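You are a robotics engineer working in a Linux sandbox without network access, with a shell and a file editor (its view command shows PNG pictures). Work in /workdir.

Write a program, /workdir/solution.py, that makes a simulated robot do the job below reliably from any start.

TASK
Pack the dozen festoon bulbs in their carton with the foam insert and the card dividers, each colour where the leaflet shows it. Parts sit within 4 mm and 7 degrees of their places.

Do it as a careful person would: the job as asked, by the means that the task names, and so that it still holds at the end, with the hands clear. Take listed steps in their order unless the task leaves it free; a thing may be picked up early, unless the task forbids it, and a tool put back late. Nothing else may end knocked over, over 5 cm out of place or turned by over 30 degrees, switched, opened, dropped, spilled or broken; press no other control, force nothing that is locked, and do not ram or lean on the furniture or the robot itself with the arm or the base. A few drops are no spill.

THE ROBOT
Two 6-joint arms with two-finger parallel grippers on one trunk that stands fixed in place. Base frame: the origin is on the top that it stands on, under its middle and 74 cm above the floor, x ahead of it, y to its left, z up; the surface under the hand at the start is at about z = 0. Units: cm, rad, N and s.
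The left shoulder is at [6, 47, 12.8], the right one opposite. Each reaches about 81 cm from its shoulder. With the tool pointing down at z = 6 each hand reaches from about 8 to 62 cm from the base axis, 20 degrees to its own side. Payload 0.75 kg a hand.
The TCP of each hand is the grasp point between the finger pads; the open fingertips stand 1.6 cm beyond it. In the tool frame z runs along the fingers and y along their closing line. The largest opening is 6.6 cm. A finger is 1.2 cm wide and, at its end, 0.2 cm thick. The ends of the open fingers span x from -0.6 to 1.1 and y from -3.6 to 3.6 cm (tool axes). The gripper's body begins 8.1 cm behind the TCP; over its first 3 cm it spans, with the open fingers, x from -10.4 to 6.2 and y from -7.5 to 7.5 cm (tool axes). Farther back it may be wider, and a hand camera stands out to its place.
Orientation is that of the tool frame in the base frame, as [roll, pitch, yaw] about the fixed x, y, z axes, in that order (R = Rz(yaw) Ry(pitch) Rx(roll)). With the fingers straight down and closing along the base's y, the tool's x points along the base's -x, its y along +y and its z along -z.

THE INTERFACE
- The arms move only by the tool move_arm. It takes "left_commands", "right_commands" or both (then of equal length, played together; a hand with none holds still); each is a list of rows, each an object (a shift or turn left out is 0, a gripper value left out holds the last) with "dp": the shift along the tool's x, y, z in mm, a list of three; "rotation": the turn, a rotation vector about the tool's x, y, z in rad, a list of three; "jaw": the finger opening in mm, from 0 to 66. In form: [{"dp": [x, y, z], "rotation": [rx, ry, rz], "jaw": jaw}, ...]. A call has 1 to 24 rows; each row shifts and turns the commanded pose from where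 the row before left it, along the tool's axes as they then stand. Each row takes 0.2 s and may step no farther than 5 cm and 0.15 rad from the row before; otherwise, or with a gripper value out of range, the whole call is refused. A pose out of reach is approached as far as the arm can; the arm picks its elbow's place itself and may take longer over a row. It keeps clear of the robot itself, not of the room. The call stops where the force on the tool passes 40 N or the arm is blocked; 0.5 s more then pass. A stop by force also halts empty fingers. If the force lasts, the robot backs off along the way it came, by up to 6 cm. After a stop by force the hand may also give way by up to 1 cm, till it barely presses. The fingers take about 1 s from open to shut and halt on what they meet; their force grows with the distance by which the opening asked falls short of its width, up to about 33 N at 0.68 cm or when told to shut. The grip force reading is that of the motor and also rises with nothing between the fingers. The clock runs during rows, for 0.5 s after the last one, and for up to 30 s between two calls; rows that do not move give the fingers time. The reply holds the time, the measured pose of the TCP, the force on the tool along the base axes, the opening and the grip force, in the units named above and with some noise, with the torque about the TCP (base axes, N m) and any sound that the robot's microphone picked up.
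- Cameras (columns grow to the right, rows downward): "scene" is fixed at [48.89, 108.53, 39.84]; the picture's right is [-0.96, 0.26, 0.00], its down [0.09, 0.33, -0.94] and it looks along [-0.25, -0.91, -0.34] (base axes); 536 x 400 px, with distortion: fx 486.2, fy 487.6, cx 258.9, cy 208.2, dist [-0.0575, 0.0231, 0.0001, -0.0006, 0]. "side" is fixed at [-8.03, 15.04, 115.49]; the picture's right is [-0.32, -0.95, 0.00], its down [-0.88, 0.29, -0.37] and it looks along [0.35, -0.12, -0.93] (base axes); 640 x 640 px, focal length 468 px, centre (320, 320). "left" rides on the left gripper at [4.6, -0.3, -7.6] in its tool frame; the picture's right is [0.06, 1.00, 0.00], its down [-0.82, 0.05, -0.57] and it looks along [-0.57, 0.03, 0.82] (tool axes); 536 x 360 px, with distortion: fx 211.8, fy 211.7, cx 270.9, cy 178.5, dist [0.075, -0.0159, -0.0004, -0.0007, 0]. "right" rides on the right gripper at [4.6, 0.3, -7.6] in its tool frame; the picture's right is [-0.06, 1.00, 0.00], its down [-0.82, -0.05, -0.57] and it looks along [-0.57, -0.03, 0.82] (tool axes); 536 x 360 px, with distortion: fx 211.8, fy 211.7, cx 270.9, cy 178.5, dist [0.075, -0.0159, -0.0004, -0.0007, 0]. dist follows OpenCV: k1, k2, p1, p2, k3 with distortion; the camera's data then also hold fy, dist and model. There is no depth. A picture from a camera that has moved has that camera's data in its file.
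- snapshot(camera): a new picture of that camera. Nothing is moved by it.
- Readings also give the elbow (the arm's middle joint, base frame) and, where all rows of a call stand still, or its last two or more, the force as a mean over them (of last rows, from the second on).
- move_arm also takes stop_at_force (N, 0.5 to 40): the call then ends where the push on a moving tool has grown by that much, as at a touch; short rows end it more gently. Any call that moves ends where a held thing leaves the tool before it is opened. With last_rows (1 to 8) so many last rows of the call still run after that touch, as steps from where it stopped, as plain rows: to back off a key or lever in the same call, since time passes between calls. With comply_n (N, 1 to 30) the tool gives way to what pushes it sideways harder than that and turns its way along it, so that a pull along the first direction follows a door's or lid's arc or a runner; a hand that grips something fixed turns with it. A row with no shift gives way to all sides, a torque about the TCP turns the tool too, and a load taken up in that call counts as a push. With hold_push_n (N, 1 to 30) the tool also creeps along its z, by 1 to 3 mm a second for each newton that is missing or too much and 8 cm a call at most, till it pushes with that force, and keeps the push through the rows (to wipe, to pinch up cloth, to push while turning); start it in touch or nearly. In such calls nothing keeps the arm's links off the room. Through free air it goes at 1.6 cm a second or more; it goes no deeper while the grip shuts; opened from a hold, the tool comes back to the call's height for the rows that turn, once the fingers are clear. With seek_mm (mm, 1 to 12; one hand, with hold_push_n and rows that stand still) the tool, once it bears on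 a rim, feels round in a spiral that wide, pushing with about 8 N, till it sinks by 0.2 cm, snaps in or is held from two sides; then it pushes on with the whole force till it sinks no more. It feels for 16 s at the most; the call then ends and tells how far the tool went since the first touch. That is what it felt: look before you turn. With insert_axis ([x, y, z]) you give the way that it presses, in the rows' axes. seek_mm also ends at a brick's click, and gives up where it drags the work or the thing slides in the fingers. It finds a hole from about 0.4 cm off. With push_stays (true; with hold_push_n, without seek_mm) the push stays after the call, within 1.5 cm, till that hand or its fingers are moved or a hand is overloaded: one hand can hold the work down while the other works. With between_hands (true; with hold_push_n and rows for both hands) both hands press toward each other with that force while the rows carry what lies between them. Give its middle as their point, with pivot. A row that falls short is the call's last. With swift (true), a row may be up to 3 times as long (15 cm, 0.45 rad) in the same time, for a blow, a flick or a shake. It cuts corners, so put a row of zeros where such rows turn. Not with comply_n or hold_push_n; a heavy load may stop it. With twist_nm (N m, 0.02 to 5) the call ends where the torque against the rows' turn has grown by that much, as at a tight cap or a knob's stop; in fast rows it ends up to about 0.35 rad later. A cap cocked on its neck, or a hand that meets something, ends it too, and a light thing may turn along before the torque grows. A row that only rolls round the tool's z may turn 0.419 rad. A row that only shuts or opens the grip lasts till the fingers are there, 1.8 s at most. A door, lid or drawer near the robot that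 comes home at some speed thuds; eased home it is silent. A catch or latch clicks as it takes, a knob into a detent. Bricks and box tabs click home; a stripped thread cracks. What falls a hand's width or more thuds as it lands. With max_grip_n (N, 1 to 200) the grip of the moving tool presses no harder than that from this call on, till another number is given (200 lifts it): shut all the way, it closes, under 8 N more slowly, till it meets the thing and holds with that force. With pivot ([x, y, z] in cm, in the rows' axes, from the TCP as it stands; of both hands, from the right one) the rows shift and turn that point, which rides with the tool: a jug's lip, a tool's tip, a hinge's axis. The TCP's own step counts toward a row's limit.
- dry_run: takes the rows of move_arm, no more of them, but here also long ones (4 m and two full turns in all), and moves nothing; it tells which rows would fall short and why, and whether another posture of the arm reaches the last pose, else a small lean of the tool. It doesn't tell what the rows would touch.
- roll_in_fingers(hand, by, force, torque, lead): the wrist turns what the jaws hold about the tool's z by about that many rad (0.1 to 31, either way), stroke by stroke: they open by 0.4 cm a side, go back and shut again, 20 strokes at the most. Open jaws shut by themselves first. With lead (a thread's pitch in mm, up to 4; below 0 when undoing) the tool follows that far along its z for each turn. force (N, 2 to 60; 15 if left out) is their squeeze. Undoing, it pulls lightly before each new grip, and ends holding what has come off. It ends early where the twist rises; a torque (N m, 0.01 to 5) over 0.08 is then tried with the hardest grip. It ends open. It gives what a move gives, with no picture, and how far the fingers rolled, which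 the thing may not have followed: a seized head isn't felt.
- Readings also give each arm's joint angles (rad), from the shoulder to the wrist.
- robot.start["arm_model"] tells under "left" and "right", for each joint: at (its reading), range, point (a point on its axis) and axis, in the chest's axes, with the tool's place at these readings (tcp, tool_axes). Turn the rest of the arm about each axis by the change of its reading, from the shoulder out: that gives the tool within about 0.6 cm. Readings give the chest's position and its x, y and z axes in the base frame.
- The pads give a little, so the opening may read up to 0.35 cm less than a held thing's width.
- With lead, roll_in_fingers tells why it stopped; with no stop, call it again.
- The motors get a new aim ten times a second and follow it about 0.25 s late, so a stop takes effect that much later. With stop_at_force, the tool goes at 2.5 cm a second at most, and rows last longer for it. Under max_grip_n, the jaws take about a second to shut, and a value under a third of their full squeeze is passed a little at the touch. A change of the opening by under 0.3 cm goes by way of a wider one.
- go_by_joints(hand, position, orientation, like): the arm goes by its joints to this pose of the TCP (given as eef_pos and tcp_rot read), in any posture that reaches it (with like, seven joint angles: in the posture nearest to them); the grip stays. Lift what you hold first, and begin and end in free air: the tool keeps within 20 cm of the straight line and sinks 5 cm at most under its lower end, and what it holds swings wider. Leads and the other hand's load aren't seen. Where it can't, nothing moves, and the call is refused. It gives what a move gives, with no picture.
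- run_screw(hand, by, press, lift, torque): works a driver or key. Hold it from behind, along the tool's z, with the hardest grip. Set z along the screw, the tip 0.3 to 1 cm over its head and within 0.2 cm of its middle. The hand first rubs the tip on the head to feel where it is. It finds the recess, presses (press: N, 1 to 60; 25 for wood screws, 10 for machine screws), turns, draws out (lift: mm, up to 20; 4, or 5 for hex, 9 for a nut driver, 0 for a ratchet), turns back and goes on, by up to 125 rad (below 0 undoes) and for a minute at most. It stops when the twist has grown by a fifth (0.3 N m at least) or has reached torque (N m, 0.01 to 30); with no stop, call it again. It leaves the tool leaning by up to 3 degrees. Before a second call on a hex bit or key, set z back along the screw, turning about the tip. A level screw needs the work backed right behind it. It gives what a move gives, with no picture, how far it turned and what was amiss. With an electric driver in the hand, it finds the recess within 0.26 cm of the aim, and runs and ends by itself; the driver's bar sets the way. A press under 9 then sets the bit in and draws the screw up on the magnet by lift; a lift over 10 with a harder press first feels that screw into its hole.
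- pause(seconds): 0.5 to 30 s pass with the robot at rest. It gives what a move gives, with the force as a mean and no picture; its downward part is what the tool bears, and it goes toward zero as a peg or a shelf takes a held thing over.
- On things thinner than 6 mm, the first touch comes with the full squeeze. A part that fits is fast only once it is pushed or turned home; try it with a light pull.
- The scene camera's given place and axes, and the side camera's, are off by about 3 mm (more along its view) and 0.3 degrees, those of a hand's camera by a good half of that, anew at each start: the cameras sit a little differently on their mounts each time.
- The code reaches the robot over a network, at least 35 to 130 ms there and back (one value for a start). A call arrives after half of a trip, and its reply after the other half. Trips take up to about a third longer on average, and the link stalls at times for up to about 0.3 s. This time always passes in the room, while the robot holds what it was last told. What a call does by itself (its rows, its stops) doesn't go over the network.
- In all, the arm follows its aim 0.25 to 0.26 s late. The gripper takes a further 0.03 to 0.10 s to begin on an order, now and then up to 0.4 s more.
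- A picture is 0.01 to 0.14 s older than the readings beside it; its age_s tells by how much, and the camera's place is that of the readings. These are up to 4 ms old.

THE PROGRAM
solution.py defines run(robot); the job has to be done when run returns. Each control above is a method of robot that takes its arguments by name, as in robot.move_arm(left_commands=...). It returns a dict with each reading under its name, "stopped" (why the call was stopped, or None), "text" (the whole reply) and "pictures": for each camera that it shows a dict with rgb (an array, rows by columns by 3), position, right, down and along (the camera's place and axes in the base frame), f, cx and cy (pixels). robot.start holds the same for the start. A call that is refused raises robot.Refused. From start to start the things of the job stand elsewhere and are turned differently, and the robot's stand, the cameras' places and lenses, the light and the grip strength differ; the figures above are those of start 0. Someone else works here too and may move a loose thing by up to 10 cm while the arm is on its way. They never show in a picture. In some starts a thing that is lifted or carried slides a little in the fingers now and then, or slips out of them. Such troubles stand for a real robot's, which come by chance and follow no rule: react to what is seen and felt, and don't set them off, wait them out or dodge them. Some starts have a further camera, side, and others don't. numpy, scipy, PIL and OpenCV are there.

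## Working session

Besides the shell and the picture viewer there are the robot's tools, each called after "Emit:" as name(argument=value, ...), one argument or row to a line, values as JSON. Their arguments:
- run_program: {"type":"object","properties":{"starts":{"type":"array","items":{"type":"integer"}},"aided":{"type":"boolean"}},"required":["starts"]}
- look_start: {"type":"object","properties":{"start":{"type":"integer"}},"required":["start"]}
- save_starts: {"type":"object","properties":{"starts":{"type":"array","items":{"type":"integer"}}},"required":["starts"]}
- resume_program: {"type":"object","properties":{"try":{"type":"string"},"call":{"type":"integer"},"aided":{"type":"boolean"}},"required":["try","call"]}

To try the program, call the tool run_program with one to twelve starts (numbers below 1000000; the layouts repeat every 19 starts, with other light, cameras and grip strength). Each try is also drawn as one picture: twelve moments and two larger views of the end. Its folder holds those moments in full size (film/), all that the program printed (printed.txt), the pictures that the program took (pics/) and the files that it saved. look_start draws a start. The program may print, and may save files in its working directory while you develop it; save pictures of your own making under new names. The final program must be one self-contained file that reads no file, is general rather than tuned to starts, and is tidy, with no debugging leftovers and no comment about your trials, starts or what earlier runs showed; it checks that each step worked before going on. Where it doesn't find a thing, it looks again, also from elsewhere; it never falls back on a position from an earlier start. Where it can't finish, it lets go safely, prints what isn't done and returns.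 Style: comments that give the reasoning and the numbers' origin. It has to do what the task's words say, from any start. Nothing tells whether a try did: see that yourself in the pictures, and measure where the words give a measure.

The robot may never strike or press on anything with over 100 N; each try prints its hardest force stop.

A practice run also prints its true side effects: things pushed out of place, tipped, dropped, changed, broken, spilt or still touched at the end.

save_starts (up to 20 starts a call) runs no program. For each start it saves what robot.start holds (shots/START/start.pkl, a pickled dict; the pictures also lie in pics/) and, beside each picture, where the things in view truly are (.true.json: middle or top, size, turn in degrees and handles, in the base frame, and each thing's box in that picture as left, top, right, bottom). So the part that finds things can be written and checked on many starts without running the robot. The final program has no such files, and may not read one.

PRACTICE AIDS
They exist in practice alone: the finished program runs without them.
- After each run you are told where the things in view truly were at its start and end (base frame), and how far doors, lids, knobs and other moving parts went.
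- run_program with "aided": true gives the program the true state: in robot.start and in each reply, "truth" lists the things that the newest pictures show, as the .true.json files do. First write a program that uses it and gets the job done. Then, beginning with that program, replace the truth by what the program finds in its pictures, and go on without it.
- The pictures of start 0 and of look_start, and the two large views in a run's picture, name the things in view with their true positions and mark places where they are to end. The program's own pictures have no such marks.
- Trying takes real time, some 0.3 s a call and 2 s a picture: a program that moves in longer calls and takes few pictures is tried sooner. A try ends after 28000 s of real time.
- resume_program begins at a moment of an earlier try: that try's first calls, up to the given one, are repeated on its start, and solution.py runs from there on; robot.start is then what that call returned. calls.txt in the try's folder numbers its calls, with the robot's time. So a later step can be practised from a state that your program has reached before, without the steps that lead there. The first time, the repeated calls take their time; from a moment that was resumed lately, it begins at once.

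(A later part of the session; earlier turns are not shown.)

```bash
cd /workdir; cat src/00_head.py; sed -n 292,325p src/70_job.py; cat dev/t67.py
```

```text
"""Pack twelve festoon bulbs: foam insert, long dividers, short dividers, then the bulbs."""

import bisect
import contextlib
import functools
import itertools
from collections import Counter, namedtuple

import cv2
import numpy as np
from scipy.sparse.csgraph import dijkstra
from scipy.spatial.distance import cdist
from scipy.spatial.transform import Rotation

                    yield min(room, 1.2) - flaws, bulb, pose

    def permitted(self, arm, bulb, pose, hold):
        """The pose, moved away from the arm's base as far as the controller demands, or None if the
        way there and back is not free."""
        gap, out = self.clearance(arm, (bulb, arm.other)), unit(arm.outward(pose[:3, 3]))
        shifts = np.arange(0, leeway(arm, pose, hold) + 0.1, 0.1)
        spare = 0.1 if shifts[-1] > 1 else 0.4  # a pinch cannot afford more

        def accepted(shift):
            stops = stops_round(arm, frame((shift - spare) * out) @ pose)
            return min(map(arm.berth, stops)) > BERTH + 4 or arm.accepts(stops)

        for shift in shifts[0 if accepted(0) else bisect.bisect(shifts, False, 1, key=accepted):][:1]:
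            stops = stops_round(arm, frame(shift * out) @ pose)
            # Nor may a wall or a divider stand between a finger and the bulb.
            closing = (gap(arm.solve(stops[2]), opening) for opening in np.arange(hold.thickness, hold.opening, 0.3))
            if self.workable(arm, gap, stops, hold.opening, 0.75) > 0.15 and min(closing) > 0:
                return stops[2]
        return None

    def in_cell(self, cell):
        place = apply(self.foam.pose(), cell)
        return [bulb for bulb in self.loose_bulbs() if norm((bulb.pose()[:3, 3] - place)[:2]) < PITCH / 2]

    def turned_for_cell(self, arm, grip, cell, margin=1.0):
        """The bulb's pose in its cell, or None, and how far above that the fingers have to let go.
        They fit beside it only along a diagonal, and only until the cap is about 1 cm in its hole.
        The hole's play lets it tip by 0.05 rad, which takes a finger 0.3 cm away from a high wall."""
        gap, options = self.clearance(arm, (*self.in_cell(cell), self.foam, arm.other)), [(np.inf, None, np.inf)]
        for diagonal, tip in itertools.product(np.arange(1, 8, 2) * np.pi / 4, (0, -0.05, 0.05)):
            axes = rot(Z * diagonal) @ rot(Y * tip) @ rot(-Z * np.arctan2(grip[1, 1], grip[0, 1]))
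            goal = self.foam.pose() @ frame(cell, axes) @ frame(STEM * Z)
            for height in (3.3, 2.2, 2.0, 1.9, 1.8, 1.7, 1.6):
# approximate replay of a whole final-build run on its recorded pictures
exec(open('/workdir/dev/lib1.py').read())
d=glob.glob(f'/workdir/runs/{sys.argv[1]}')[0]
fs=sorted(glob.glob(d+'/pics/*.png'),key=lambda f:int(f.split('/')[-1].split('_')[0]));cam=lambda f:f.split('_')[-1][:-4]
R=Fake(0);J=Job(R);P0={cam(f):loadpic(f) for f in fs if '/000_' in f};fs=fs[len(P0):]
for n in J.fixed: J.cameras[n].base=View(P0[n]).told
J.casts={n:colour_cast(p['rgb']) for n,p in P0.items()}
def setj(a,q): b=a.joints;a.joints=q;J.belief.forget(a.rest,a.REST,np.exp(-norm(q-b)))
jof=lambda a,p:a.inverse(View(p).told@inv(a.mount))
for a in J.arms: a.joints=jof(a,P0[a.name])
R.start=dict(R.start,pictures=P0)
def picture(n,taken=None):
    if taken: return Scene.picture(J,n,taken)
    f=fs.pop(0)
    if cam(f)!=n: print('DESYNC',f,n);sys.exit()
    p=loadpic(f)
    if n in('left','right'): a=getattr(J,n);q=jof(a,p);e=norm((a.forward(q)[0]-a.forward(a.joints)[0])[:3,3]);e>1.5 and print('  far',f[-14:],round(e,1));setj(a,q)
    return Scene.picture(J,n,{'pictures':{n:p}})
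J.picture=picture
Arm.follow=lambda s,path,free=True:setj(s,path[-1])
Arm.send=lambda *a,**k:0;Arm.accepts=lambda *a:True
Job.travel=lambda s,a,pose:setj(a,a.solve(pose))
_take=Job.take
def take(s,arm,part,*a): R.part=part;return _take(s,arm,part,*a)
Job.take=take
def jaws(s,o,force=0): s.opening=o or (3.44 if R.part is J.foam else .19 if R.part in J.cards else 4.36)
Arm.jaws=jaws
_tr=Job.track
def tr(s,arm,*a,**k):
    f=fs[0];pickle.dump((dump_state(s),s.casts,list(fs)),open("/tmp/st_%s_%s.pkl"%(sys.argv[1],f.split("/")[-1].split("_")[0]),"wb"));r=_tr(s,arm,*a,**k);p=arm.held;print(f[-14:],p.name,"turned %.2f"%r,"axis",p.pose()[:3,2],"foot",apply(inv(s.carton.pose())@p.pose(),p.shape.feet)[0],"in hand",(inv(arm.pose())@p.pose())[:3,3],flush=True);return r
Job.track=tr
_go=Job.globe_offsets
def go(s):
    pickle.dump((dump_state(s),[s.bulbs.index(b) for b in s.packed],s.casts,list(fs)),open(f'/tmp/last_{sys.argv[1]}.pkl','wb'))
    print('carton',six_of(s.carton.on_parent()),*[six_of(inv(s.carton.pose())@c.pose()) for c in s.cards],sep='\n')
    o=_go(s)
    for b in s.packed: print(b.name,np.round(o.get(b,np.nan),2),(inv(s.carton.pose())@b.pose())[:3,3])
    return o
Job.globe_offsets=go
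Job0=Job;Job=lambda r:J
run(R)
```

```bash
cd /workdir; ls runs/036_start235 | head; grep -n "" /tmp/r235.txt | sed -n '1,200p' | cut -c1-170 | tail -62; head -5 runs/036_start235/calls.txt | cut -c1-300
```

```text
calls.txt
film
film.png
pics
printed.txt
solution.py
12:/228_right.png short divider turned 0.03 axis [-0.013  0.029  1.   ] foot [-8.834 -8.541 10.627] in hand [2.768 0.014 3.466]
13:/235_right.png short divider turned 0.01 axis [-0.002  0.005  1.   ] foot [-9.262 -6.155  7.832] in hand [ 2.885 -0.007  3.405]
14:/252_right.png short divider turned 0.00 axis [0.    0.001 1.   ] foot [-9.123 -6.194  2.951] in hand [ 2.861 -0.003  3.38 ]
15:s/280_left.png short divider turned 0.00 axis [0.001 0.003 1.   ] foot [ 8.646 -2.139 10.546] in hand [ 1.606 -0.012  3.898]
16:s/287_left.png short divider turned 0.01 axis [0.004 0.009 1.   ] foot [ 8.832 -0.168  7.987] in hand [ 1.653 -0.036  3.867]
17:s/305_left.png short divider turned 0.00 axis [-0.    -0.002  1.   ] foot [8.904 0.031 2.93 ] in hand [ 1.667 -0.027  3.862]
18:s/326_left.png short divider turned 0.01 axis [-0.005 -0.004  1.   ] foot [ 8.579  3.977 10.568] in hand [1.612 0.018 3.692]
19:s/334_left.png short divider turned 0.01 axis [-0.006  0.005  1.   ] foot [9.035 6.057 7.868] in hand [1.652 0.007 3.693]
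20:s/350_left.png short divider turned 0.00 axis [-0.002  0.     1.   ] foot [8.98  6.13  2.927] in hand [1.681 0.004 3.662]
21:  far /363_right.png 20.1
22:  far /370_right.png 14.7
23:  far /376_right.png 14.9
24:/405_right.png red bulb turned 0.01 axis [-0.027 -0.022  0.999] foot [ 6.269  9.1   10.539] in hand [ 0.292 -0.012  0.794]
25:/408_right.png red bulb turned 0.01 axis [-0.005 -0.004  1.   ] foot [6.066 9.263 3.361] in hand [ 0.327 -0.008  0.745]
26:/417_right.png red bulb turned 0.00 axis [ 0.    -0.002  1.   ] foot [5.924 9.068 2.202] in hand [ 0.41  -0.001  0.556]
27:/442_right.png yellow bulb turned 0.01 axis [-0.014 -0.007  1.   ] foot [ 5.994  2.97  10.861] in hand [0.262 0.003 0.974]
28:/445_right.png yellow bulb turned 0.01 axis [-0.009 -0.012  1.   ] foot [6.048 3.074 3.871] in hand [0.279 0.003 0.92 ]
29:/456_right.png yellow bulb turned 0.01 axis [-0.007 -0.007  1.   ] foot [6.046 3.11  2.155] in hand [0.299 0.    0.859]
30:/477_right.png green bulb turned 0.01 axis [-0.008 -0.009  1.   ] foot [ 6.09  -3.03  10.565] in hand [0.285 0.009 0.975]
31:/481_right.png green bulb turned 0.01 axis [-0.008 -0.004  1.   ] foot [ 5.979 -2.946  3.491] in hand [0.297 0.01  0.999]
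32:/488_right.png green bulb turned 0.01 axis [-0.008 -0.008  1.   ] foot [ 6.068 -2.76   2.552] in hand [0.296 0.011 0.939]
33:/511_right.png blue bulb turned 0.01 axis [-0.006  0.005  1.   ] foot [ 5.836 -9.134 10.581] in hand [ 0.172 -0.025  0.762]
34:/515_right.png blue bulb turned 0.02 axis [-0.017 -0.002  1.   ] foot [ 6.116 -9.174  3.519] in hand [ 0.161 -0.043  0.739]
35:/526_right.png blue bulb turned 0.00 axis [ 0.002 -0.     1.   ] foot [ 5.946 -9.127  1.876] in hand [ 0.151 -0.039  0.671]
36:/549_right.png green bulb turned 0.01 axis [-0.035 -0.055  0.998] foot [ 0.31   9.337 10.663] in hand [0.384 0.005 1.027]
37:/552_right.png green bulb turned 0.02 axis [-0.018 -0.01   1.   ] foot [-0.107  9.116  3.606] in hand [ 0.384 -0.004  1.036]
38:/557_right.png green bulb turned 0.01 axis [-0.003  0.004  1.   ] foot [-0.094  9.062  1.582] in hand [ 0.392 -0.005  0.971]
39:/578_right.png blue bulb turned 0.01 axis [-0.009  0.002  1.   ] foot [ 0.021  2.772 10.55 ] in hand [0.353 0.009 0.695]
40:/581_right.png blue bulb turned 0.01 axis [-0.006 -0.006  1.   ] foot [-0.225  3.178  3.534] in hand [0.352 0.008 0.634]
41:/592_right.png blue bulb turned 0.01 axis [-0.007 -0.01   1.   ] foot [-0.078  3.114  2.005] in hand [0.378 0.009 0.586]
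42:/615_right.png red bulb turned 0.00 axis [0.001 0.004 1.   ] foot [-0.111 -3.115 10.422] in hand [0.241 0.021 0.935]
43:/618_right.png red bulb turned 0.00 axis [-0.001 -0.003  1.   ] foot [-0.223 -2.984  3.66 ] in hand [0.24  0.013 0.914]
44:/627_right.png red bulb turned 0.01 axis [-0.008 -0.008  1.   ] foot [-0.013 -2.995  2.031] in hand [0.25  0.012 0.905]
45:/651_right.png yellow bulb turned 0.01 axis [-0.004  0.008  1.   ] foot [-0.053 -9.083 10.515] in hand [ 0.332 -0.017  0.976]
46:/654_right.png yellow bulb turned 0.01 axis [-0.005  0.005  1.   ] foot [-0.127 -8.926  3.794] in hand [ 0.334 -0.009  0.939]
47:/661_right.png yellow bulb turned 0.01 axis [0.004 0.003 1.   ] foot [-0.166 -9.032  2.166] in hand [ 0.363 -0.001  0.91 ]
48:/692_right.png yellow bulb turned 0.03 axis [-0.042 -0.049  0.998] foot [-5.789  9.425 10.387] in hand [ 0.101 -0.031  1.081]
49:/695_right.png yellow bulb turned 0.06 axis [-0.043  0.036  0.998] foot [-6.004  8.827  3.488] in hand [0.183 0.003 1.029]
50:/703_right.png yellow bulb turned 0.01 axis [-0.001 -0.009  1.   ] foot [-6.117  9.268  2.3  ] in hand [0.185 0.011 1.009]
51:/734_right.png red bulb turned 0.01 axis [-0.002  0.008  1.   ] foot [-5.92   3.211 10.531] in hand [0.288 0.002 0.856]
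52:/738_right.png red bulb turned 0.02 axis [ 0.014 -0.004  1.   ] foot [-6.255  3.003  3.745] in hand [0.289 0.013 0.841]
53:/745_right.png red bulb turned 0.00 axis [-0.004 -0.003  1.   ] foot [-6.212  3.023  1.828] in hand [0.27  0.033 0.822]
54:Trying again: the blue bulb is not where it was.
55:/770_right.png blue bulb turned 0.01 axis [0.001 0.008 1.   ] foot [-6.136 -3.005 10.577] in hand [ 0.235 -0.009  0.908]
56:/773_right.png blue bulb turned 0.01 axis [-0.004  0.006  1.   ] foot [-6.186 -2.945  3.799] in hand [ 0.242 -0.001  0.897]
57:/780_right.png blue bulb turned 0.01 axis [-0.008  0.001  1.   ] foot [-6.14  -2.916  2.286] in hand [0.232 0.003 0.867]
58:/800_right.png green bulb turned 0.01 axis [0.029 0.04  0.999] foot [-6.043 -9.166 10.761] in hand [ 0.158 -0.007  0.699]
59:/804_right.png green bulb turned 0.37 axis [ 0.289 -0.223  0.931] foot [-7.747 -7.554  3.846] in hand [ 0.108 -0.036  0.724]
60:/810_right.png green bulb turned 0.01 axis [0.038 0.036 0.999] foot [-6.206 -9.105 10.505] in hand [ 0.111 -0.031  0.733]
61:/813_right.png green bulb turned 0.01 axis [0.039 0.039 0.998] foot [-6.18  -9.101  3.638] in hand [ 0.105 -0.024  0.697]
62:/820_right.png green bulb turned 0.00 axis [0.033 0.032 0.999] foot [-6.38  -8.925  2.489] in hand [ 0.098 -0.024  0.648]
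63:Looking again: the green bulb is not to be seen in its place.
64:  far /832_right.png 8.1
65:carton
66:[-0.006 -0.147 -0.    -0.     0.     0.001]
67:[ 2.992  0.046  1.942  0.001  0.    -1.571]
68:[-3.113 -0.046  1.941 -0.001 -0.002 -1.571]
69:[-0.068 -6.128  2.915 -0.     0.012 -3.133]
70:[-0.119  0.075  2.913  0.024 -0.004  0.009]
71:[-0.179  6.064  2.943  0.001 -0.001  0.006]
72:  far /836_right.png 3.2
73:DESYNC /workdir/runs/036_start235/pics/838_left.png right
1 8.4 s move_arm
2 12.9 s move_arm
3 13.0 s snapshot
4 13.1 s snapshot
5 13.2 s snapshot
```

```bash
cd /workdir; cat src/30_parts.py
```

```text
# ---------------------------------------------------------------------------
# The parts, measured from calibrated pictures
# ---------------------------------------------------------------------------

PITCH = 6.1  # from cell to cell
FOAM = np.array([12.1, 9.05, 2.5])  # half length, half width, height
HOLE_RADIUS, GROOVE_DEPTH = 1.43, 1.0
LONG, SHORT = np.array([12.1, 0.15, 5.4]), np.array([9.05, 0.15, 4.4])  # as FOAM
CARDS = [LONG, LONG, SHORT, SHORT, SHORT]
GLOBE, STEM = 2.25, 5.55  # the globe's radius, and the way from its centre to the cap's tip
LYING = np.radians(79)  # the tilt of a bulb that rests on its globe and its cap

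# The bench's frame: origin on the table under the carton's middle, x away from the robot.
CARTON_OUT, CARTON_IN = np.array([9.58, 12.63, 0]), np.array([9.24, 12.29, 0])
FLOOR, RIM = 0.4, 8.6
RACK_Y, RACK_FLOOR = 18.0 + 3.6 * np.arange(5), 0.8
TRAY_HOLES = [np.array([x, y, 0.4]) for x in (-8.7, -1.9, 4.9, 11.7) for y in (-22.8, -30.0, -37.2)]
TRAY_TOP = 2.85
WALL_AHEAD, WALL_RIGHT = 38.5, -61.5
LEAFLET = np.array([29.7, 21.0, 0])  # height and half width of an A3 sheet; it leans back by 30 degrees
CHART, CHART_PITCH = np.array([4.45, -13.4, 0]), 2.17  # the dots of its panel "from above"

# The hand, in the tool's frame.
PAD_X, TIP_Z = 0.27, 1.6  # the middle of a finger's end
OPEN = 6.6


def carton_shape():
    shape = Shape()
    shape.rectangle(-CARTON_OUT, CARTON_OUT, RIM, CARD)
    shape.rectangle(-CARTON_IN, CARTON_IN, RIM, CARD, hole=True)
    for a, b in itertools.product((-1, 1), repeat=2):
        corner = CARTON_OUT * [a, b, 0]
        shape.line(corner + 2.5 * Z, corner + RIM * Z, a * X, b * Y, CARD)  # a nest hides its foot
    for wall in (X, Y):
        inner = CARTON_IN * wall - CARTON_OUT * (1 - wall)
        shape.box(inner, CARTON_OUT + RIM * Z)
        shape.box(-CARTON_OUT, RIM * Z - inner)
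    return shape


def tray_shape():
    shape = Shape()
    for hole in TRAY_HOLES:
        shape.hole(np.r_[hole[:2], TRAY_TOP], 1.37)
    shape.box([-12.1, -40.8, 0], [15.1, -19.2, TRAY_TOP])
    return shape


def furniture_shape():
    """Table, walls and the dividers' rack."""
    shape = Shape()
    shape.box([-50, -100, -9], [99, 150, 0])
    shape.box([WALL_AHEAD, -100, 0], [99, 150, 200])
    shape.box([-50, -100, 0], [99, WALL_RIGHT, 55])
    shape.box([-7.5, 16.5, 0], [7.5, 34, 2.6])
    return shape


def robot_base_shape(shoulders):
    """The arms' feet, and the mast that leans back from the base frame's origin."""
    shape = Shape()
    for shoulder in shoulders:
        foot = shoulder * [1, 1, 0]
        shape.box(foot - [10.2, 10.2, 0], foot + [10.2, 10.2, 0.4])
        shape.box(foot - [19, 5, 0], foot + [0, 5, 7])
        shape.balls += [(foot + 3 * Z, 7.0), (foot + 7 * Z, 7.0), (shoulder, 5.5)]
    shape.balls += [(3 * Z, 5.8), (8 * Z, 4.5)] + [(np.array([-0.25, 0, 1]) * z, 3.5) for z in range(12, 60, 4)]
    return shape


def leaflet_shape():
    """Origin: the middle of its lower edge; x up the page, z out of it."""
    shape = Shape()
    shape.rectangle(-LEAFLET * Y, LEAFLET, 0, BRIGHT)
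    for back in (3, 8, 13):  # the wedge that it lies on
        shape.box(-LEAFLET * Y - back * Z, LEAFLET - 1.7 * (back - 3) * X)
    return shape


def foam_shape():
    shape = Shape()
    shape.rectangle(-FOAM, FOAM, FOAM[2], BRIGHT)
    for a, b in itertools.product((-1.5, -0.5, 0.5, 1.5), (-1, 0, 1)):
        shape.hole(np.array([a * PITCH, b * PITCH, FOAM[2]]), HOLE_RADIUS)
    shape.box(FOAM * [-1, -1, 0], FOAM)
    shape.feet = FOAM * list(itertools.product((-1, 1), (-1, 1), [0]))
    shape.thickness = PITCH - 2 * HOLE_RADIUS  # it is held by two neighbouring holes
    return shape


def card_shape(size):
    """Origin: the middle of the lower edge. Long cards have slots above, short ones below."""
    shape = Shape()
    slots = np.array([-1, 0, 1] if size is LONG else [-0.5, 0.5]) * PITCH
    for a, b in itertools.product((-1, 1), repeat=2):
        shape.line(size * [a, b, 0], size * [a, b, 1], a * X, b * Y, CARD)
    for b in (-1, 1):
        shape.line(size * [-1, b, 1], size * [1, b, 1], Z, b * Y, CARD)
        shape.line(size * [-1, b, 0], size * [1, b, 0], b * Y, -Z, CARD)
    x, z = shape.edges[:, 0], shape.edges[:, 2]
    mouth = (abs(x[:, None] - slots).min(1) < 0.8) & np.isclose(z, size[2] if size is LONG else 0)
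    shape.edges = shape.edges[~mouth]
    shape.box(size * [-1, -1, 0], size)
    shape.feet, shape.thickness = size * [X, -X], 2 * size[1]
    return shape


class BulbShape(Shape):
    """Origin: the globe's centre, with the cap towards -z."""

    # Distances from the globe's centre, and the radii there.
    NECK = np.array([[1.2, 1.6, 2.0, 2.5, 3.1, 4.9], [1.9, 1.66, 1.47, 1.37, 1.33, 1.3]])
    GLASS_ENDS = 3.1

    def __init__(self, colour):
        super().__init__()
        self.colour, self.feet, self.thickness = colour, [-STEM * Z], 2 * GLOBE
        self.balls = [(0 * Z, GLOBE - 0.03), (-2.6 * Z, 1.26), (-4.3 * Z, 1.26)]

    def seen_from(self, eye):
        shape = self.as_cover()
        turn = np.arange(120) * np.pi / 60
        ring, share = np.c_[np.cos(turn), np.sin(turn), 0 * turn], min(GLOBE / norm(eye), 0.9)
        normals = ring @ turn_onto(Z, eye).T * np.sqrt(1 - share ** 2) + unit(eye) * share
        rays = unit(GLOBE * normals - eye)
        # Where the neck lies behind the globe's rim there is no edge to see.
        clear = np.min([norm(np.cross(-way * Z - eye, rays), axis=1) - radius
                        for way, radius in self.NECK.T[2:5]], axis=0) > 0.15
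        shape.add(GLOBE * normals[clear], -rays[clear], normals[clear], self.colour, 0.12)
        shape.add(1.33 * ring - self.GLASS_ENDS * Z, ring, -Z, self.colour, 0.07)
        way = np.arange(1.5, 4.8, 0.12)
        radius = np.interp(way, *self.NECK)
        slope = -np.gradient(radius, way)
        cosine = (radius + slope * (eye[2] + way)) / max(norm(eye[:2]), 1e-6)
        way, radius, slope, cosine = np.array([way, radius, slope, cosine])[:, abs(cosine) < 0.9]
        for side in (-1, 1):
            turn = np.arctan2(eye[1], eye[0]) + side * np.arccos(cosine)
            out = np.c_[np.cos(turn), np.sin(turn)]
            points = np.c_[out * radius[:, None], -way]
            look = np.where(way < self.GLASS_ENDS, self.colour, METAL)
            shape.add(points, unit(eye - points), unit(np.c_[out, -slope]), look, 0.12)
        return shape


class FingerShape(Shape):
    """An arm's fingers as its own camera sees them."""

    def __init__(self, arm):
        super().__init__()
        self.arm = arm

    def corners(self, side):
        """The root of the pad's far edge, three corners of the end, and the ridge on the back."""
        corners = [[-1.70, 0.415, -2.5], [-0.23, 0.01, TIP_Z], [0.76, 0.01, TIP_Z],
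                   [0.76, 0.21, TIP_Z], [1.405, 1.53, -1.5]]
        return (corners + Y * self.arm.opening / 2) * [1, side, 1]

    def seen_from(self, eye):
        shape = Shape()
        for side in (-1, 1):
            root, far, near, back, ridge = self.corners(side)
            for a, b, outward in ((far, root, -side * Y), (far, near, -side * Y), (back, ridge, Z)):
                other = unit(np.cross(b - a, eye - a))
                face = unit(np.cross(other, b - a))
                shape.line(a + 0.06 * (b - a), b - 0.06 * (b - a), face, other * np.sign(other @ outward), DARK)
        return shape

    def as_cover(self):
        """To other cameras it is the whole arm that hides things."""
        cover, balls = Shape(), self.arm.balls(self.arm.joints)
        balls = balls[balls[:, 3] > 0]
        cover.balls = list(zip(apply(inv(self.arm.pose()), balls[:, :3]), balls[:, 3]))
        return cover

    def blot_out(self, view, pose):
        """Mark where the fingers, and the rail behind them, cover the picture."""
        for side in (-1, 1):
            root, far, near, back, ridge = view.project(apply(pose, self.corners(side)))
            outline = [far + 9 * (root - far), far, near, back, ridge, ridge + [side * 600, 0], ridge + [side * 600, 900]]
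            cv2.fillPoly(view.free, [np.int32(outline)], 0)
        view.free = cv2.erode(view.free, np.ones((11, 11), np.uint8))


@functools.lru_cache(None)
def hand_balls(opening):
    """Centres and radii of balls that fill the hand. The finger ends, which have to go between
    the dividers, are traced along their four ridges by balls without size."""
    balls = [[-8.7, 0, -11.6, 3.1], [-5, 0, -12, 2], [5.2, 0, -8.6, 1.3]]  # both camera housings
    balls += [[0, 0, z, 3.7] for z in (-13, -16.5, -20)]
    for side in (-1, 1):
        half = opening / 2
        balls += [[0, side * y, -9.3, 2.6] for y in (1.8, 5.3)]  # the rail
        balls += [[x, side * (half + 1.4), z, 1.4] for x, z in ((-1.3, -3.8), (1.8, -3.8), (-0.7, -6.2), (1.1, -6.2))]
        balls += [[PAD_X, side * (half + 0.9), -1.7, 0.7]]
        for back, way in itertools.product(np.arange(0, 4.3, 0.25), (-1, 1)):
            balls.append([PAD_X + way * (0.5 + 0.38 * back), side * (half + 0.1 * back), TIP_Z - back, 0])
            balls.append([PAD_X + way * (0.5 + 0.25 * back), side * (half + 0.21 + 0.43 * back), TIP_Z - back, 0])
    return np.array(balls)
```

```bash
cd /workdir; ls runs/036_start235/pics/*.png | sort -V | awk -F/ '{print $NF}' | awk -F_ '$1>=789 && $1<=832' | tr '\n' ' '; cat dev/lib1.py; cat src/20_edges.py
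```

```text
789_right.png 792_right.png 794_right.png 796_right.png 800_right.png 801_left.png 804_right.png 805_left.png 810_right.png 811_left.png 813_right.png 814_left.png 820_right.png 821_left.png 826_left.png 827_right.png 828_right.png 830_left.png 831_right.png 832_right.png import sys,time;sys.path.insert(0,'/workdir/dev')
from g import *
from m import montage
import glob as _g
open('/tmp/all.py','w').write(_s:=''.join(open(f).read() for f in sorted(_g.glob('/workdir/src/*.py'))));exec(compile(_s,'/tmp/all.py','exec'))
np.set_printoptions(precision=3,suppress=True,linewidth=170)
def draw(view,shapes,poses,sc=2):
    im=cv2.resize(view.rgb[:,:,::-1].clip(0,255).astype('u1'),None,fx=sc,fy=sc,interpolation=cv2.INTER_CUBIC)
    for k,s in enumerate(shapes):
        if not len(s.edges): continue
        P,px,n,look,ol=visible_edges(view,shapes,poses,k,5)
        if not len(P): continue
        w,su=edge_candidates(view,px,n,look,ol,6);m=(su*np.exp(-.5*(w/.7)**2)).max(1)
        for p,a in zip(px,m): cv2.circle(im,tuple((((p+.5)*sc-.5)*16).astype(int).tolist()),14,(0,255,0) if a>.12 else (255,0,255),-1,cv2.LINE_AA,4)
    cv2.drawContours(im,[(c*sc).astype('i4') for c in cv2.findContours(view.free,1,1)[0]],-1,(255,128,0),1)
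    return im
IMS=[]
_align=align
def align(sights,poses_at,mean,cov):
    r=_align(sights,poses_at,mean,cov)
    if DRAW:
        for (v,shp),p in zip(sights,poses_at(r[0])): IMS.append(draw(v,shp,p,DRAW))
    return r
DRAW=0
class Fake:
    class Refused(Exception): pass
    def __init__(s,i): s.start=start(i)
def sh(d): return ' '.join(f'{t.name[:2]}{v:.2f}' for t,v in d.items())
exec(open('/workdir/dev/state.py').read())
def at(run,n):
    """the job just before the fit at call n of a run, and the views taken for it"""
    d=glob.glob(f'/workdir/runs/{run}')[0];R=Fake(0);R.start=pickle.load(open(d+'/start.pkl','rb'));J=Job(R);load_state(J,open(f'{d}/st{n}.z','rb').read());V=[]
    rec=pickle.load(open(d+'/rec.pkl','rb'));fs=sorted((f for f in glob.glob(d+'/pics/*.png') if '/000_' not in f),key=lambda f:int(f.split('/')[-1].split('_')[0]))
    pics=dict(zip([k+1 for k,r in enumerate(rec) if r[0]=='snapshot'],fs))
    while n in pics:
        name=pics[n].split('_')[-1][:-4];V.insert(0,J.picture(name,{'pictures':{name:loadpic(pics[n])}}));n-=1
    return J,V


# ---------------------------------------------------------------------------
# Edge models and how they are laid on a picture
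# ---------------------------------------------------------------------------

# How an edge looks from its inner side: coloured glass, brown card, brighter than what
# lies beyond it (foam, paper, the tray round its holes), darker (the fingers), or either (metal).
COLOURS = ("red", "yellow", "green", "blue")
CARD, BRIGHT, DARK, METAL = 4, 5, 6, 7


class Shape:
    """Points along a thing's edges, and the boxes and balls with which it hides others."""

    def __init__(self):
        # A row: point, normals of the two faces that meet there, look, length it stands for.
        self.edges = np.zeros((0, 11))
        self.boxes, self.balls = [], []
        self.feet = []  # the points that go in first
        self.thickness = 0  # between the pads

    def seen_from(self, eye):
        """A round thing's edges depend on where it is seen from."""
        return self

    def as_cover(self):
        cover = Shape()
        cover.boxes, cover.balls = self.boxes, self.balls
        return cover

    def add(self, points, face, other, look, length):
        rows = np.zeros((len(points), 11))
        rows[:, :3], rows[:, 3:6], rows[:, 6:9] = points, face, other
        rows[:, 9], rows[:, 10] = look, length
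        self.edges = np.vstack([self.edges, rows])

    def line(self, a, b, face, other, look):
        a, b = np.array(a, float), np.array(b, float)
        count = int(norm(b - a) / 0.2) + 1
        steps = (np.arange(count)[:, None] + 0.5) / count
        self.add(a + steps * (b - a), face, other, look, norm(b - a) / count)

    def rectangle(self, low, high, z, look, hole=False):
        for axis in (0, 1):
            for side, sign in ((low, -1), (high, 1)):
                a, b = np.array([*low[:2], z], float), np.array([*high[:2], z], float)
                a[axis] = b[axis] = side[axis]
                self.line(a, b, Z, np.eye(3)[axis] * (-sign if hole else sign), look)

    def hole(self, centre, radius):
        turn = np.arange(40) * np.pi / 20
        out = np.c_[np.cos(turn), np.sin(turn), 0 * turn]
        self.add(centre + radius * out, Z, -out, BRIGHT, np.pi / 20 * radius)

    def box(self, low, high):
        # Shrunk a little, so that a box does not hide its own near edges.
        self.boxes.append((np.array(low) + 0.03, np.array(high) - 0.03))

    def skin(self):
        """Centres and radii of balls that stand for it while it is carried."""
        points = np.r_[self.edges[::6, :3], self.feet]
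        return np.vstack([np.c_[points, 0 * points[:, 0]], *(np.r_[ball] for ball in self.balls)])

    def distance(self, points):
        """From each point (in this shape's frame) to the nearest box or ball; below 0 inside."""
        nearest = np.full(len(points), 99.0)
        for low, high in self.boxes:
            out = np.maximum(low - points, points - high)
            nearest = np.minimum(nearest, norm(np.maximum(out, 0), axis=1) + np.minimum(out.max(1), 0))
        if self.balls:
            centres, radii = zip(*self.balls)
            nearest = np.minimum(nearest, (cdist(points, centres) - radii).min(1))
        return nearest

    def hides(self, eye, points):
        """Which of the points (all in this shape's frame) it hides from the eye."""
        rays = points - eye + 1e-9
        hidden = np.zeros(len(points), bool)
        if self.boxes:
            ways = (np.array(self.boxes)[:, :, None] - eye) / rays
            enter, leave = ways.min(1).max(2), ways.max(1).min(2)
            hidden |= ((enter < leave) & (enter < 1) & (leave > 0)).any(0)
        if self.balls:
            centres, radii = (np.array(part) for part in zip(*self.balls))
            share = np.clip(rays @ (centres - eye).T / (rays * rays).sum(1, keepdims=True), 0, 1)
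            hidden |= (norm(eye + share[..., None] * rays[:, None] - centres, axis=2) < radii).any(1)
        return hidden


class View:
    """A picture with its lens."""

    def __init__(self, picture, cast=1):
        self.rgb = cv2.GaussianBlur(np.float32(picture["rgb"] / cast), (0, 0), 0.6)
        self.slopes = [cv2.Sobel(self.rgb, cv2.CV_32F, 1 - k, k) / 8 for k in (0, 1)]
        self.focal = np.array([picture["f"], picture.get("fy", picture["f"])])
        self.centre = np.array([picture["cx"], picture["cy"]]) - 0.5  # to pixel indices
        self.dist = np.array(picture.get("dist", np.zeros(5)), float)
        axes = np.array([picture[k] for k in ("right", "down", "along")], float).T
        self.told = frame(picture["position"], Rotation.from_matrix(axes).as_matrix())
        self.camera = None
        self.free = np.ones(self.rgb.shape[:2], np.uint8)  # 0 where the own fingers are
        height, width = self.free.shape
        corners = self.rays(np.array([[0, 0], [width, 0], [0, height], [width, height]]))
        self.widest = 1.1 * (1 / corners[:, 2] ** 2 - 1).max()

    def project(self, points):
        """Pixels of points given in the camera's frame."""
        depth = np.maximum(points[..., 2], 0.05)
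        x, y = points[..., 0] / depth, points[..., 1] / depth
        k1, k2, p1, p2, k3 = self.dist
        r2 = x * x + y * y
        near = np.minimum(r2, self.widest)  # the polynomial folds back outside the picture
        gain, skew = 1 + near * (k1 + near * (k2 + near * k3)), near / np.maximum(r2, 1e-9)
        u = x * gain + skew * (2 * p1 * x * y + p2 * (r2 + 2 * x * x))
        v = y * gain + skew * (p1 * (r2 + 2 * y * y) + 2 * p2 * x * y)
        return np.stack([u, v], -1) * self.focal + self.centre

    def rays(self, pixels):
        flat = ((np.asarray(pixels, float) - self.centre) / self.focal).reshape(-1, 1, 2)
        flat = cv2.undistortPoints(flat, np.eye(3), self.dist).reshape(-1, 2)
        return unit(np.c_[flat, np.ones(len(flat))])

    def inside(self, pixels, margin=3):
        size = np.array(self.free.shape[::-1])
        return ((pixels > margin) & (pixels < size - 1 - margin)).all(-1)

    def shows(self, pixels):
        return self.inside(pixels) & (sample(self.free, pixels) > 0)


def sample(image, pixels):
    """The image at these pixels, which may come in an array of any shape."""
    flat = np.clip(pixels, -9, 9999).astype(np.float32).reshape(-1, 2)
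    padded = np.zeros((len(flat) // 1024 + 1, 1024, 2), np.float32)  # remap limits the width
    padded.reshape(-1, 2)[:len(flat)] = flat
    values = cv2.remap(image, padded, None, cv2.INTER_LINEAR, borderMode=cv2.BORDER_REPLICATE)
    return values.reshape(-1, *image.shape[2:])[:len(flat)].reshape(*pixels.shape[:-1], *image.shape[2:])


def ramp(value, zero, one):
    return np.clip((value - zero) / (one - zero), 0, 1)


def colour_cast(rgb):
    """A camera's cast, from the brightest of its greys: paper, foam or table."""
    pixels = rgb.reshape(-1, 3).astype(float)
    greys = pixels[(np.ptp(pixels, axis=1) <= 0.25 * pixels.max(1)) & (pixels.max(1) < 250)]
    white = greys[greys.min(1) >= np.percentile(greys.min(1), 92)].mean(0)
    return np.clip(white / white.mean(), 0.88, 1.12)


def cardness(rgb):
    """0 to 1: how much a colour is that of the card, whose red : green : blue is about 1 : 0.75 : 0.45."""
    red = rgb[..., 0] + 4
    green, blue = (rgb[..., 1] + 4) / red, (rgb[..., 2] + 4) / red
    return ramp(blue, 0.8, 0.68) * ramp(blue, 0.15, 0.25) * ramp(green, 0.45, 0.55) * ramp(green, 1.0, 0.92)


def glassness(rgb):
    """0 to 1 for each of the four COLOURS. Yellow has narrow bounds since the card's hue comes up
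    to 39 degrees. Blue needs more saturation than the 0.3 of the walls, and more strength than the
    12 levels by which it prevails on the shaded tray."""
    hsv = cv2.cvtColor(np.float32(rgb).reshape(-1, 1, 3) + 4, cv2.COLOR_RGB2HSV).reshape(rgb.shape)
    off = abs((hsv[..., :1] - [2, 52, 132, 222] + 180) % 360 - 180)
    return (ramp(off / [18, 11.5, 35, 16], 1, 0.75) * ramp(hsv[..., 1:2] - [0.3, 0.45, 0.25, 0.33], 0, 0.12)
            * ramp(hsv[..., 1:2] * hsv[..., 2:] - [6, 6, 6, 11], 0, 8))


def visible_edges(view, shapes, poses, index, spacing):
    """The edge points of one shape that the camera sees, some `spacing` pixels apart.

    Gives the points (shape's frame), their pixels, the outward normals in the picture, their
    look, and whether each lies on an outline. `poses` are in the camera's frame.
    """
    edges, pose = shapes[index].edges, poses[index]
    points = apply(pose, edges[:, :3])
    face, other = edges[:, 3:6] @ pose[:3, :3].T, edges[:, 6:9] @ pose[:3, :3].T
    look = edges[:, 9]
    face_on, other_on = (face * unit(points)).sum(1) < -0.03, (other * unit(points)).sum(1) < -0.03
    pixels = view.project(points)
    along = (view.project(points + 0.01 * np.cross(face, other)) - pixels) / 0.01
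    outward = view.project(points + 0.01 * np.where(face_on[:, None], other, face)) - pixels
    normals = unit(along[:, ::-1] * [1, -1])
    normals *= np.sign((normals * outward).sum(1))[:, None]
    keep = (face_on | (other_on & (look == CARD))) & (points[:, 2] > 1) & view.inside(pixels)
    keep &= view.shows(pixels) | (look == DARK)
    run = np.cumsum(np.where(keep, norm(along, axis=1) * edges[:, 10], 0)) // spacing
    keep = np.flatnonzero(keep & (np.diff(run, prepend=0) > 0))
    for shape, place in zip(shapes, poses):
        back = inv(place)
        keep = keep[~shape.hides(back[:3, 3], apply(back, points[keep]))]
    return edges[keep, :3], pixels[keep], normals[keep], look[keep], (face_on != other_on)[keep]


def edge_candidates(view, pixels, normals, look, outline, reach):
    """Steps in colour across each expected edge: their offsets, and how well each suits its look."""
    offsets = np.arange(-reach - 2, reach + 3)
    line = pixels[:, None] + offsets[:, None] * normals[:, None]
    across = normals[:, None, ::-1] * [1, -1]
    rgb, gx, gy = (sum(sample(image, line + k * across) for k in (-1.5, 0, 1.5)) / 3
                   for image in (view.rgb, *view.slopes))
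    nx, ny = normals[:, 0, None, None], normals[:, 1, None, None]
    slope = gx * nx + gy * ny
    size, askew = norm(slope, axis=2), norm(gx * ny - gy * nx, axis=2)[:, 2:-2]
    before, step, after = size[:, 1:-3], size[:, 2:-2], size[:, 3:-1]
    peak = (step > before) & (step >= after) & view.inside(line[:, 2:-2], 2)
    peak &= view.shows(line[:, 2:-2]) | (look == DARK)[:, None]
    where = offsets[2:-2] + 0.5 * (after - before) / np.maximum(2 * step - before - after, 1e-6) * peak
    inner, outer, falls = rgb[:, :-4], rgb[:, 4:], slope[:, 2:-2].sum(2) < 0
    contrast = step / (rgb[:, 2:-2].mean(2) + 25)
    card_in, card_out = cardness(inner), cardness(outer)
    # Card against card shows mainly by its cut edge, which mostly catches more light than the sides.
    on_card = card_in * np.maximum(outline[:, None] * (1 - card_out), card_out * np.where(falls, 0.7, 0.4))
    # A near globe's rim mirrors the grey room, so its colour is also looked for farther inside.
    glass, deeper = ((glassness(colours) * (look[:, None, None] == range(4))).sum(2)
                     for colours in (rgb, sample(view.rgb, line[:, :-4] - 3 * normals[:, None])))
    beyond = glass[:, 4:] * ramp(np.ptp(outer, axis=2) / (np.ptp(inner, axis=2) + 1), 0.25, 0.5)  # less is only blur
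    on_glass = (np.maximum(glass[:, :-4], 0.6 * deeper) - beyond).clip(0)
    on_grey = (1 - 0.7 * card_in) * np.where((look == METAL)[:, None], 0.6, falls == (look == BRIGHT)[:, None])
    suits = np.where((look == CARD)[:, None], on_card * ramp(contrast, 0.012, 0.05),
                     np.where((look < CARD)[:, None], on_glass, on_grey) * ramp(contrast, 0.02, 0.12))
    suits = suits * peak * ramp(askew / (step + 1e-6), 0.7, 0.3)
    best = np.argsort(-suits, axis=1)[:, :2 + reach // 8]
    return np.take_along_axis(where, best, 1), np.take_along_axis(suits, best, 1)


def settle(slopes, where, suits, starts, widths):
    """Expectation-maximisation of edge offsets = slopes @ z, with z ~ N(0, 1) beforehand.

    Many starts are followed at once while the width within which a step counts as the edge
    shrinks; the worse half is dropped at each width. Gives the best z, its information matrix
    and how well each edge point was met.
    """
    z, size = starts, slopes.shape[1]
    outer = (slopes[:, :, None] * slopes[:, None, :]).reshape(len(slopes), -1)
    for width in widths:
        for _ in range(3):
            miss = where - (z @ slopes.T)[:, :, None]
            weight = suits * np.exp(-0.5 * (miss / width) ** 2)
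            met = weight.max(2)
            weight /= weight.sum(2, keepdims=True) + 0.15  # 0.15: the edge may be hidden
            # Neighbouring points err alike, so each counts for a half.
            weight *= 0.5 / width ** 2
            info = (weight.sum(2) @ outer).reshape(-1, size, size) + np.eye(size)
            z = np.linalg.solve(info, ((weight * where).sum(2) @ slopes)[..., None])[..., 0]
        order = np.argsort((z * z).sum(1) - np.log(met + 0.15).sum(1))
        z = z[order[:max(len(z) // 2, 1)]]
    return z[0], info[order[0]], met[order[0]]


def align(sights, poses_at, mean, cov):
    """Correct a Gaussian estimate so that shapes' edges lie on those of some pictures.

    A sight is a view with its list of shapes; poses_at(state) gives, sight by sight, each shape's
    pose in the camera's frame. Returns the new mean and covariance and, for each sight and shape,
    how many of its edge points were met and how many were in view.
    """
    poses = poses_at(mean)
    tally = np.array([[[0, len(shape.edges) and len(visible_edges(view, shapes, poses[v], k, 5)[0])]
                       for k, shape in enumerate(shapes)] for v, (view, shapes) in enumerate(sights)])
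    used = list(zip(*np.nonzero(tally[..., 1])))
    if not used:
        return mean, cov, tally
    # Only the few directions of the state that move these shapes are searched.
    spread, axes = np.linalg.eigh(cov)
    root = axes[:, spread > 1e-12] * np.sqrt(spread[spread > 1e-12])
    moves = inv(poses) @ np.array([poses_at(mean + 1e-3 * column) for column in root.T])
    effect = np.concatenate([moves[:, v, k, (0, 1, 2, 2, 0, 1), (3, 3, 3, 1, 2, 0)].T for v, k in used]) * 1e3
    _, sizes, ways = np.linalg.svd(effect, full_matrices=False)
    basis = root @ ways[sizes > 1e-4].T
    z, info = np.zeros(basis.shape[1]), np.eye(basis.shape[1])
    for stage in range(3):
        state = mean + basis @ z
        poses = poses_at(state)
        nudged = np.array([poses_at(state + 1e-3 * column) for column in basis.T])
        edges = [visible_edges(*sights[v], poses[v], k, 5 if stage else 8) for v, k in used]
        slopes = []
        for (v, k), (points, pixels, normals, *_) in zip(used, edges):
            moved = sights[v][0].project(points @ nudged[:, v, k, :3, :3].transpose(0, 2, 1) + nudged[:, v, k, None, :3, 3])
            slopes.append(((moved - pixels) * normals).sum(2).T * 1e3)
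        owner = np.concatenate([[n] * len(part) for n, part in enumerate(slopes)])
        if len(owner) < 8:
            return mean, cov, tally
        if stage == 0:
            doubt = max(np.percentile(norm(part, axis=1), 80) for part in slopes if len(part))  # in pixels
            reach = int(np.clip(3 * doubt + 3, 6, 48))
            starts = np.random.default_rng(0).normal(size=(int(np.clip(25 * doubt, 32, 300)), len(z)))
            starts[0] = 0
            widths = np.geomspace(np.clip(doubt / 2, 1.5, 6), 1.2, 5)
        else:
            reach, starts, widths = 6, z[None], (2, 1.3, 0.9) if stage == 1 else (0.9, 0.7)
        found = [edge_candidates(sights[v][0], *part[1:], reach) for (v, _), part in zip(used, edges) if len(part[0])]
        where, suits = (np.concatenate(part) for part in zip(*found))
        slopes = np.concatenate(slopes)
        z, info, met = settle(slopes, where + (slopes @ z)[:, None], suits, starts, widths)
    for n, place in enumerate(used):  # a fit gains nothing by turning edges out of view
        tally[place] = (met[owner == n] > 0.12).sum(), max((owner == n).sum(), tally[place][1])
    return mean + basis @ z, cov - basis @ (np.eye(len(z)) - inv(info)) @ basis.T, tally
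```

```bash
cd /workdir; P=runs/036_start235/pics; python dev/m.py v/a.png 3 1.15 $P/800_right.png $P/804_right.png $P/810_right.png $P/801_left.png $P/805_left.png $P/811_left.png $P/813_right.png $P/820_right.png $P/827_right.png; cat src/50_scene.py | sed -n 1,140p
```

```text
# ---------------------------------------------------------------------------
# Finding and following things
# ---------------------------------------------------------------------------


FIXED = (0,) * 6
FOUND = 0.42  # a model in the right place meets half of its edges or more, one in a wrong place a third


def flat(shift, turn):
    """Doubts about a thing that lies on the table."""
    return [shift, shift, 0.02, 0.001, 0.001, turn]


def brown_cover(view):
    """A function of the camera's pose in the bench's frame: how much more brown than anything else
    the carton and the racked dividers would cover in the picture."""
    solid = Shape()
    solid.box(-CARTON_OUT + 2 * Z, CARTON_OUT + RIM * Z)
    for size, y in zip(CARDS, RACK_Y):
        solid.box([-size[0], y - size[1], 2], size + [0, y, RACK_FLOOR])
    pixels = np.mgrid[4:view.free.shape[1]:7, 4:view.free.shape[0]:7].reshape(2, -1).T
    pixels = pixels[view.shows(pixels)]
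    ends, brown = 300 * view.rays(pixels), cardness(sample(view.rgb, pixels)) - 0.5
    return lambda camera: brown[solid.hides(camera[:3, 3], apply(camera, ends))].sum()


class Scene:
    def __init__(self, robot):
        self.robot, self.belief, self.things = robot, Belief(), []
        self.left, self.right = self.arms = [Arm(robot, name, self.belief) for name in ("left", "right")]
        self.left.other, self.right.other = self.right, self.left
        self.cameras = {name: Thing(self.belief, name, None, None, View(picture).told, [0.3, 0.3, 0.6] + [0.006] * 3)
                        for name, picture in robot.start["pictures"].items() if name in ("scene", "side")}
        self.casts = {name: colour_cast(picture["rgb"]) for name, picture in robot.start["pictures"].items()}
        self.fixed = sorted(self.cameras, reverse=True)
        self.cameras.update(left=self.left.camera, right=self.right.camera)
        self.feet = self.add("robot", robot_base_shape([arm.shoulder for arm in self.arms]))
        self.bench = self.add("bench", furniture_shape())
        self.carton = self.add("carton", carton_shape(), self.bench)
        self.tray = self.add("tray", tray_shape(), self.bench, np.eye(4), flat(0.2, 0.008))
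        self.rack = Thing(self.belief, "rack", None, self.bench, np.eye(4), flat(0.2, 0.008))
        self.cards = [self.add("long divider" if size is LONG else "short divider", card_shape(size),
                               self.rack, frame([0, y, RACK_FLOOR]), [0.1, 0.04, 0.02, 0.03, 0.001, 0.004])
                      for size, y in zip(CARDS, RACK_Y)]
        self.leaflet = self.add("leaflet", leaflet_shape(), self.bench, frame([30, 0, 0]))
        self.foam = Thing(self.belief, "foam insert", foam_shape())

    def add(self, *description):
        self.things.append(Thing(self.belief, *description))
        return self.things[-1]

    def picture(self, name, taken=None):
        view = View((taken or self.robot.snapshot(camera=name))["pictures"][name], self.casts[name])
        view.camera = self.cameras[name]
        if view.camera.parent:
            view.camera.parent.fingers.shape.blot_out(view, inv(view.camera.pose()) @ view.camera.parent.pose())
        return view

    def fit(self, views, things):
        """Correct the belief by these things' edges. Gives, for each thing that is in view, the
        share of its edges that was met. One that does not count as FOUND is left out of the fit."""
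        everything = self.things + [arm.fingers for arm in self.arms]
        things, shares = list(things), {}

        def shape_in(view, thing):
            if thing.parent is view.camera.parent and thing not in self.things or thing in things:
                # The own fingers tell how the camera sits on its hand.
                return thing.shape.seen_from((inv(thing.pose()) @ view.camera.pose())[:3, 3])
            return thing.shape.as_cover()

        def poses_at(state):
            cameras = inv([view.camera.pose(state) for view in views])
            return cameras[:, None] @ np.array([thing.pose(state) for thing in everything])

        for view in views:  # lens and light shift the edges a little, and differently in each picture
            self.belief.doubt(view.camera.slot, [0.005] * 3 + [0.0003] * 3)
        while things:
            sights = [(view, [shape_in(view, thing) for thing in everything]) for view in views]
            mean, cov, tally = align(sights, poses_at, self.belief.mean, self.belief.cov)
            tally = {thing: tally[:, everything.index(thing)].sum(0) for thing in things}
            for thing, (thing.met, count) in tally.items():
                if count >= 8:
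                    shares[thing] = thing.met / count
            things = [thing for thing, (met, count) in tally.items() if met >= FOUND * count]
            if len(things) == len(tally):
                self.belief.mean, self.belief.cov = mean, cov
                break
        return shares

    def best_of(self, trials):
        """Run each trial from the same belief, and keep the outcome of the one that scores best.
        A later one has to be clearly better; none is run after a score of 0.8."""
        before, best = (self.belief.mean, self.belief.cov), (-1,)
        for trial in trials:
            self.belief.mean, self.belief.cov = (array.copy() for array in before)
            score = trial()
            if score > best[0] + 0.07:
                best = score, self.belief.mean, self.belief.cov
            if score > 0.8:
                break
        score, self.belief.mean, self.belief.cov = best
        return score

    def landmarks(self, *more):
        return [thing for thing in dict.fromkeys([self.carton, self.tray, self.foam, *self.cards, *more])
                if thing in self.things]

    def refit(self, views, part, doubts, about=np.eye(4)):
        """Fit a part that may have moved by any of the doubts, in the axes `about` of its own frame.
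        Gives the share of its edges that was met."""
        moves = np.array([six_of(about @ small_move(step) @ inv(about)) for step in 1e-4 * np.eye(6)]).T / 1e-4
        shares = []

        def trial(sigmas):
            self.belief.cov[part.slot, part.slot] += (moves * sigmas) @ (moves * sigmas).T
            shares.append(self.fit(views, self.landmarks(part)))
            return shares[-1].get(part, 0)

        before = self.belief.mean.copy(), self.belief.cov.copy()
        share = self.best_of(functools.partial(trial, sigmas) for sigmas in doubts)
        if len(views) > 1 and part is not self.carton and shares[0].get(self.carton, 1) < 0.55:
            # The carton is loose in its nest: a finger can push it, or lift it onto the nest's rim.
            self.belief.mean, self.belief.cov = before
            if self.refit(views, self.carton, [FIXED, flat(0.4, 0.02), [0.5, 0.5, 0.6, 0.05, 0.05, 0.03]]) < 0.25:
                raise Trouble("the carton is not to be seen in its nest")
            share = self.best_of(functools.partial(trial, sigmas) for sigmas in doubts)
        return share

    def spot_bench(self, views):
        """Put the carton and the racked dividers where their outline covers the most brown."""
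        covers = [(brown_cover(view), view.camera.pose()) for view in views]

        def cover(place):
            return sum(cover_from(inv(frame(place)) @ camera) for cover_from, camera in covers)

        best = max(itertools.product(range(18, 52, 3), range(-24, 25, 3), [0]), key=cover)
        best = max(best + np.mgrid[-2:3, -2:3, :1].reshape(3, -1).T, key=cover)
```

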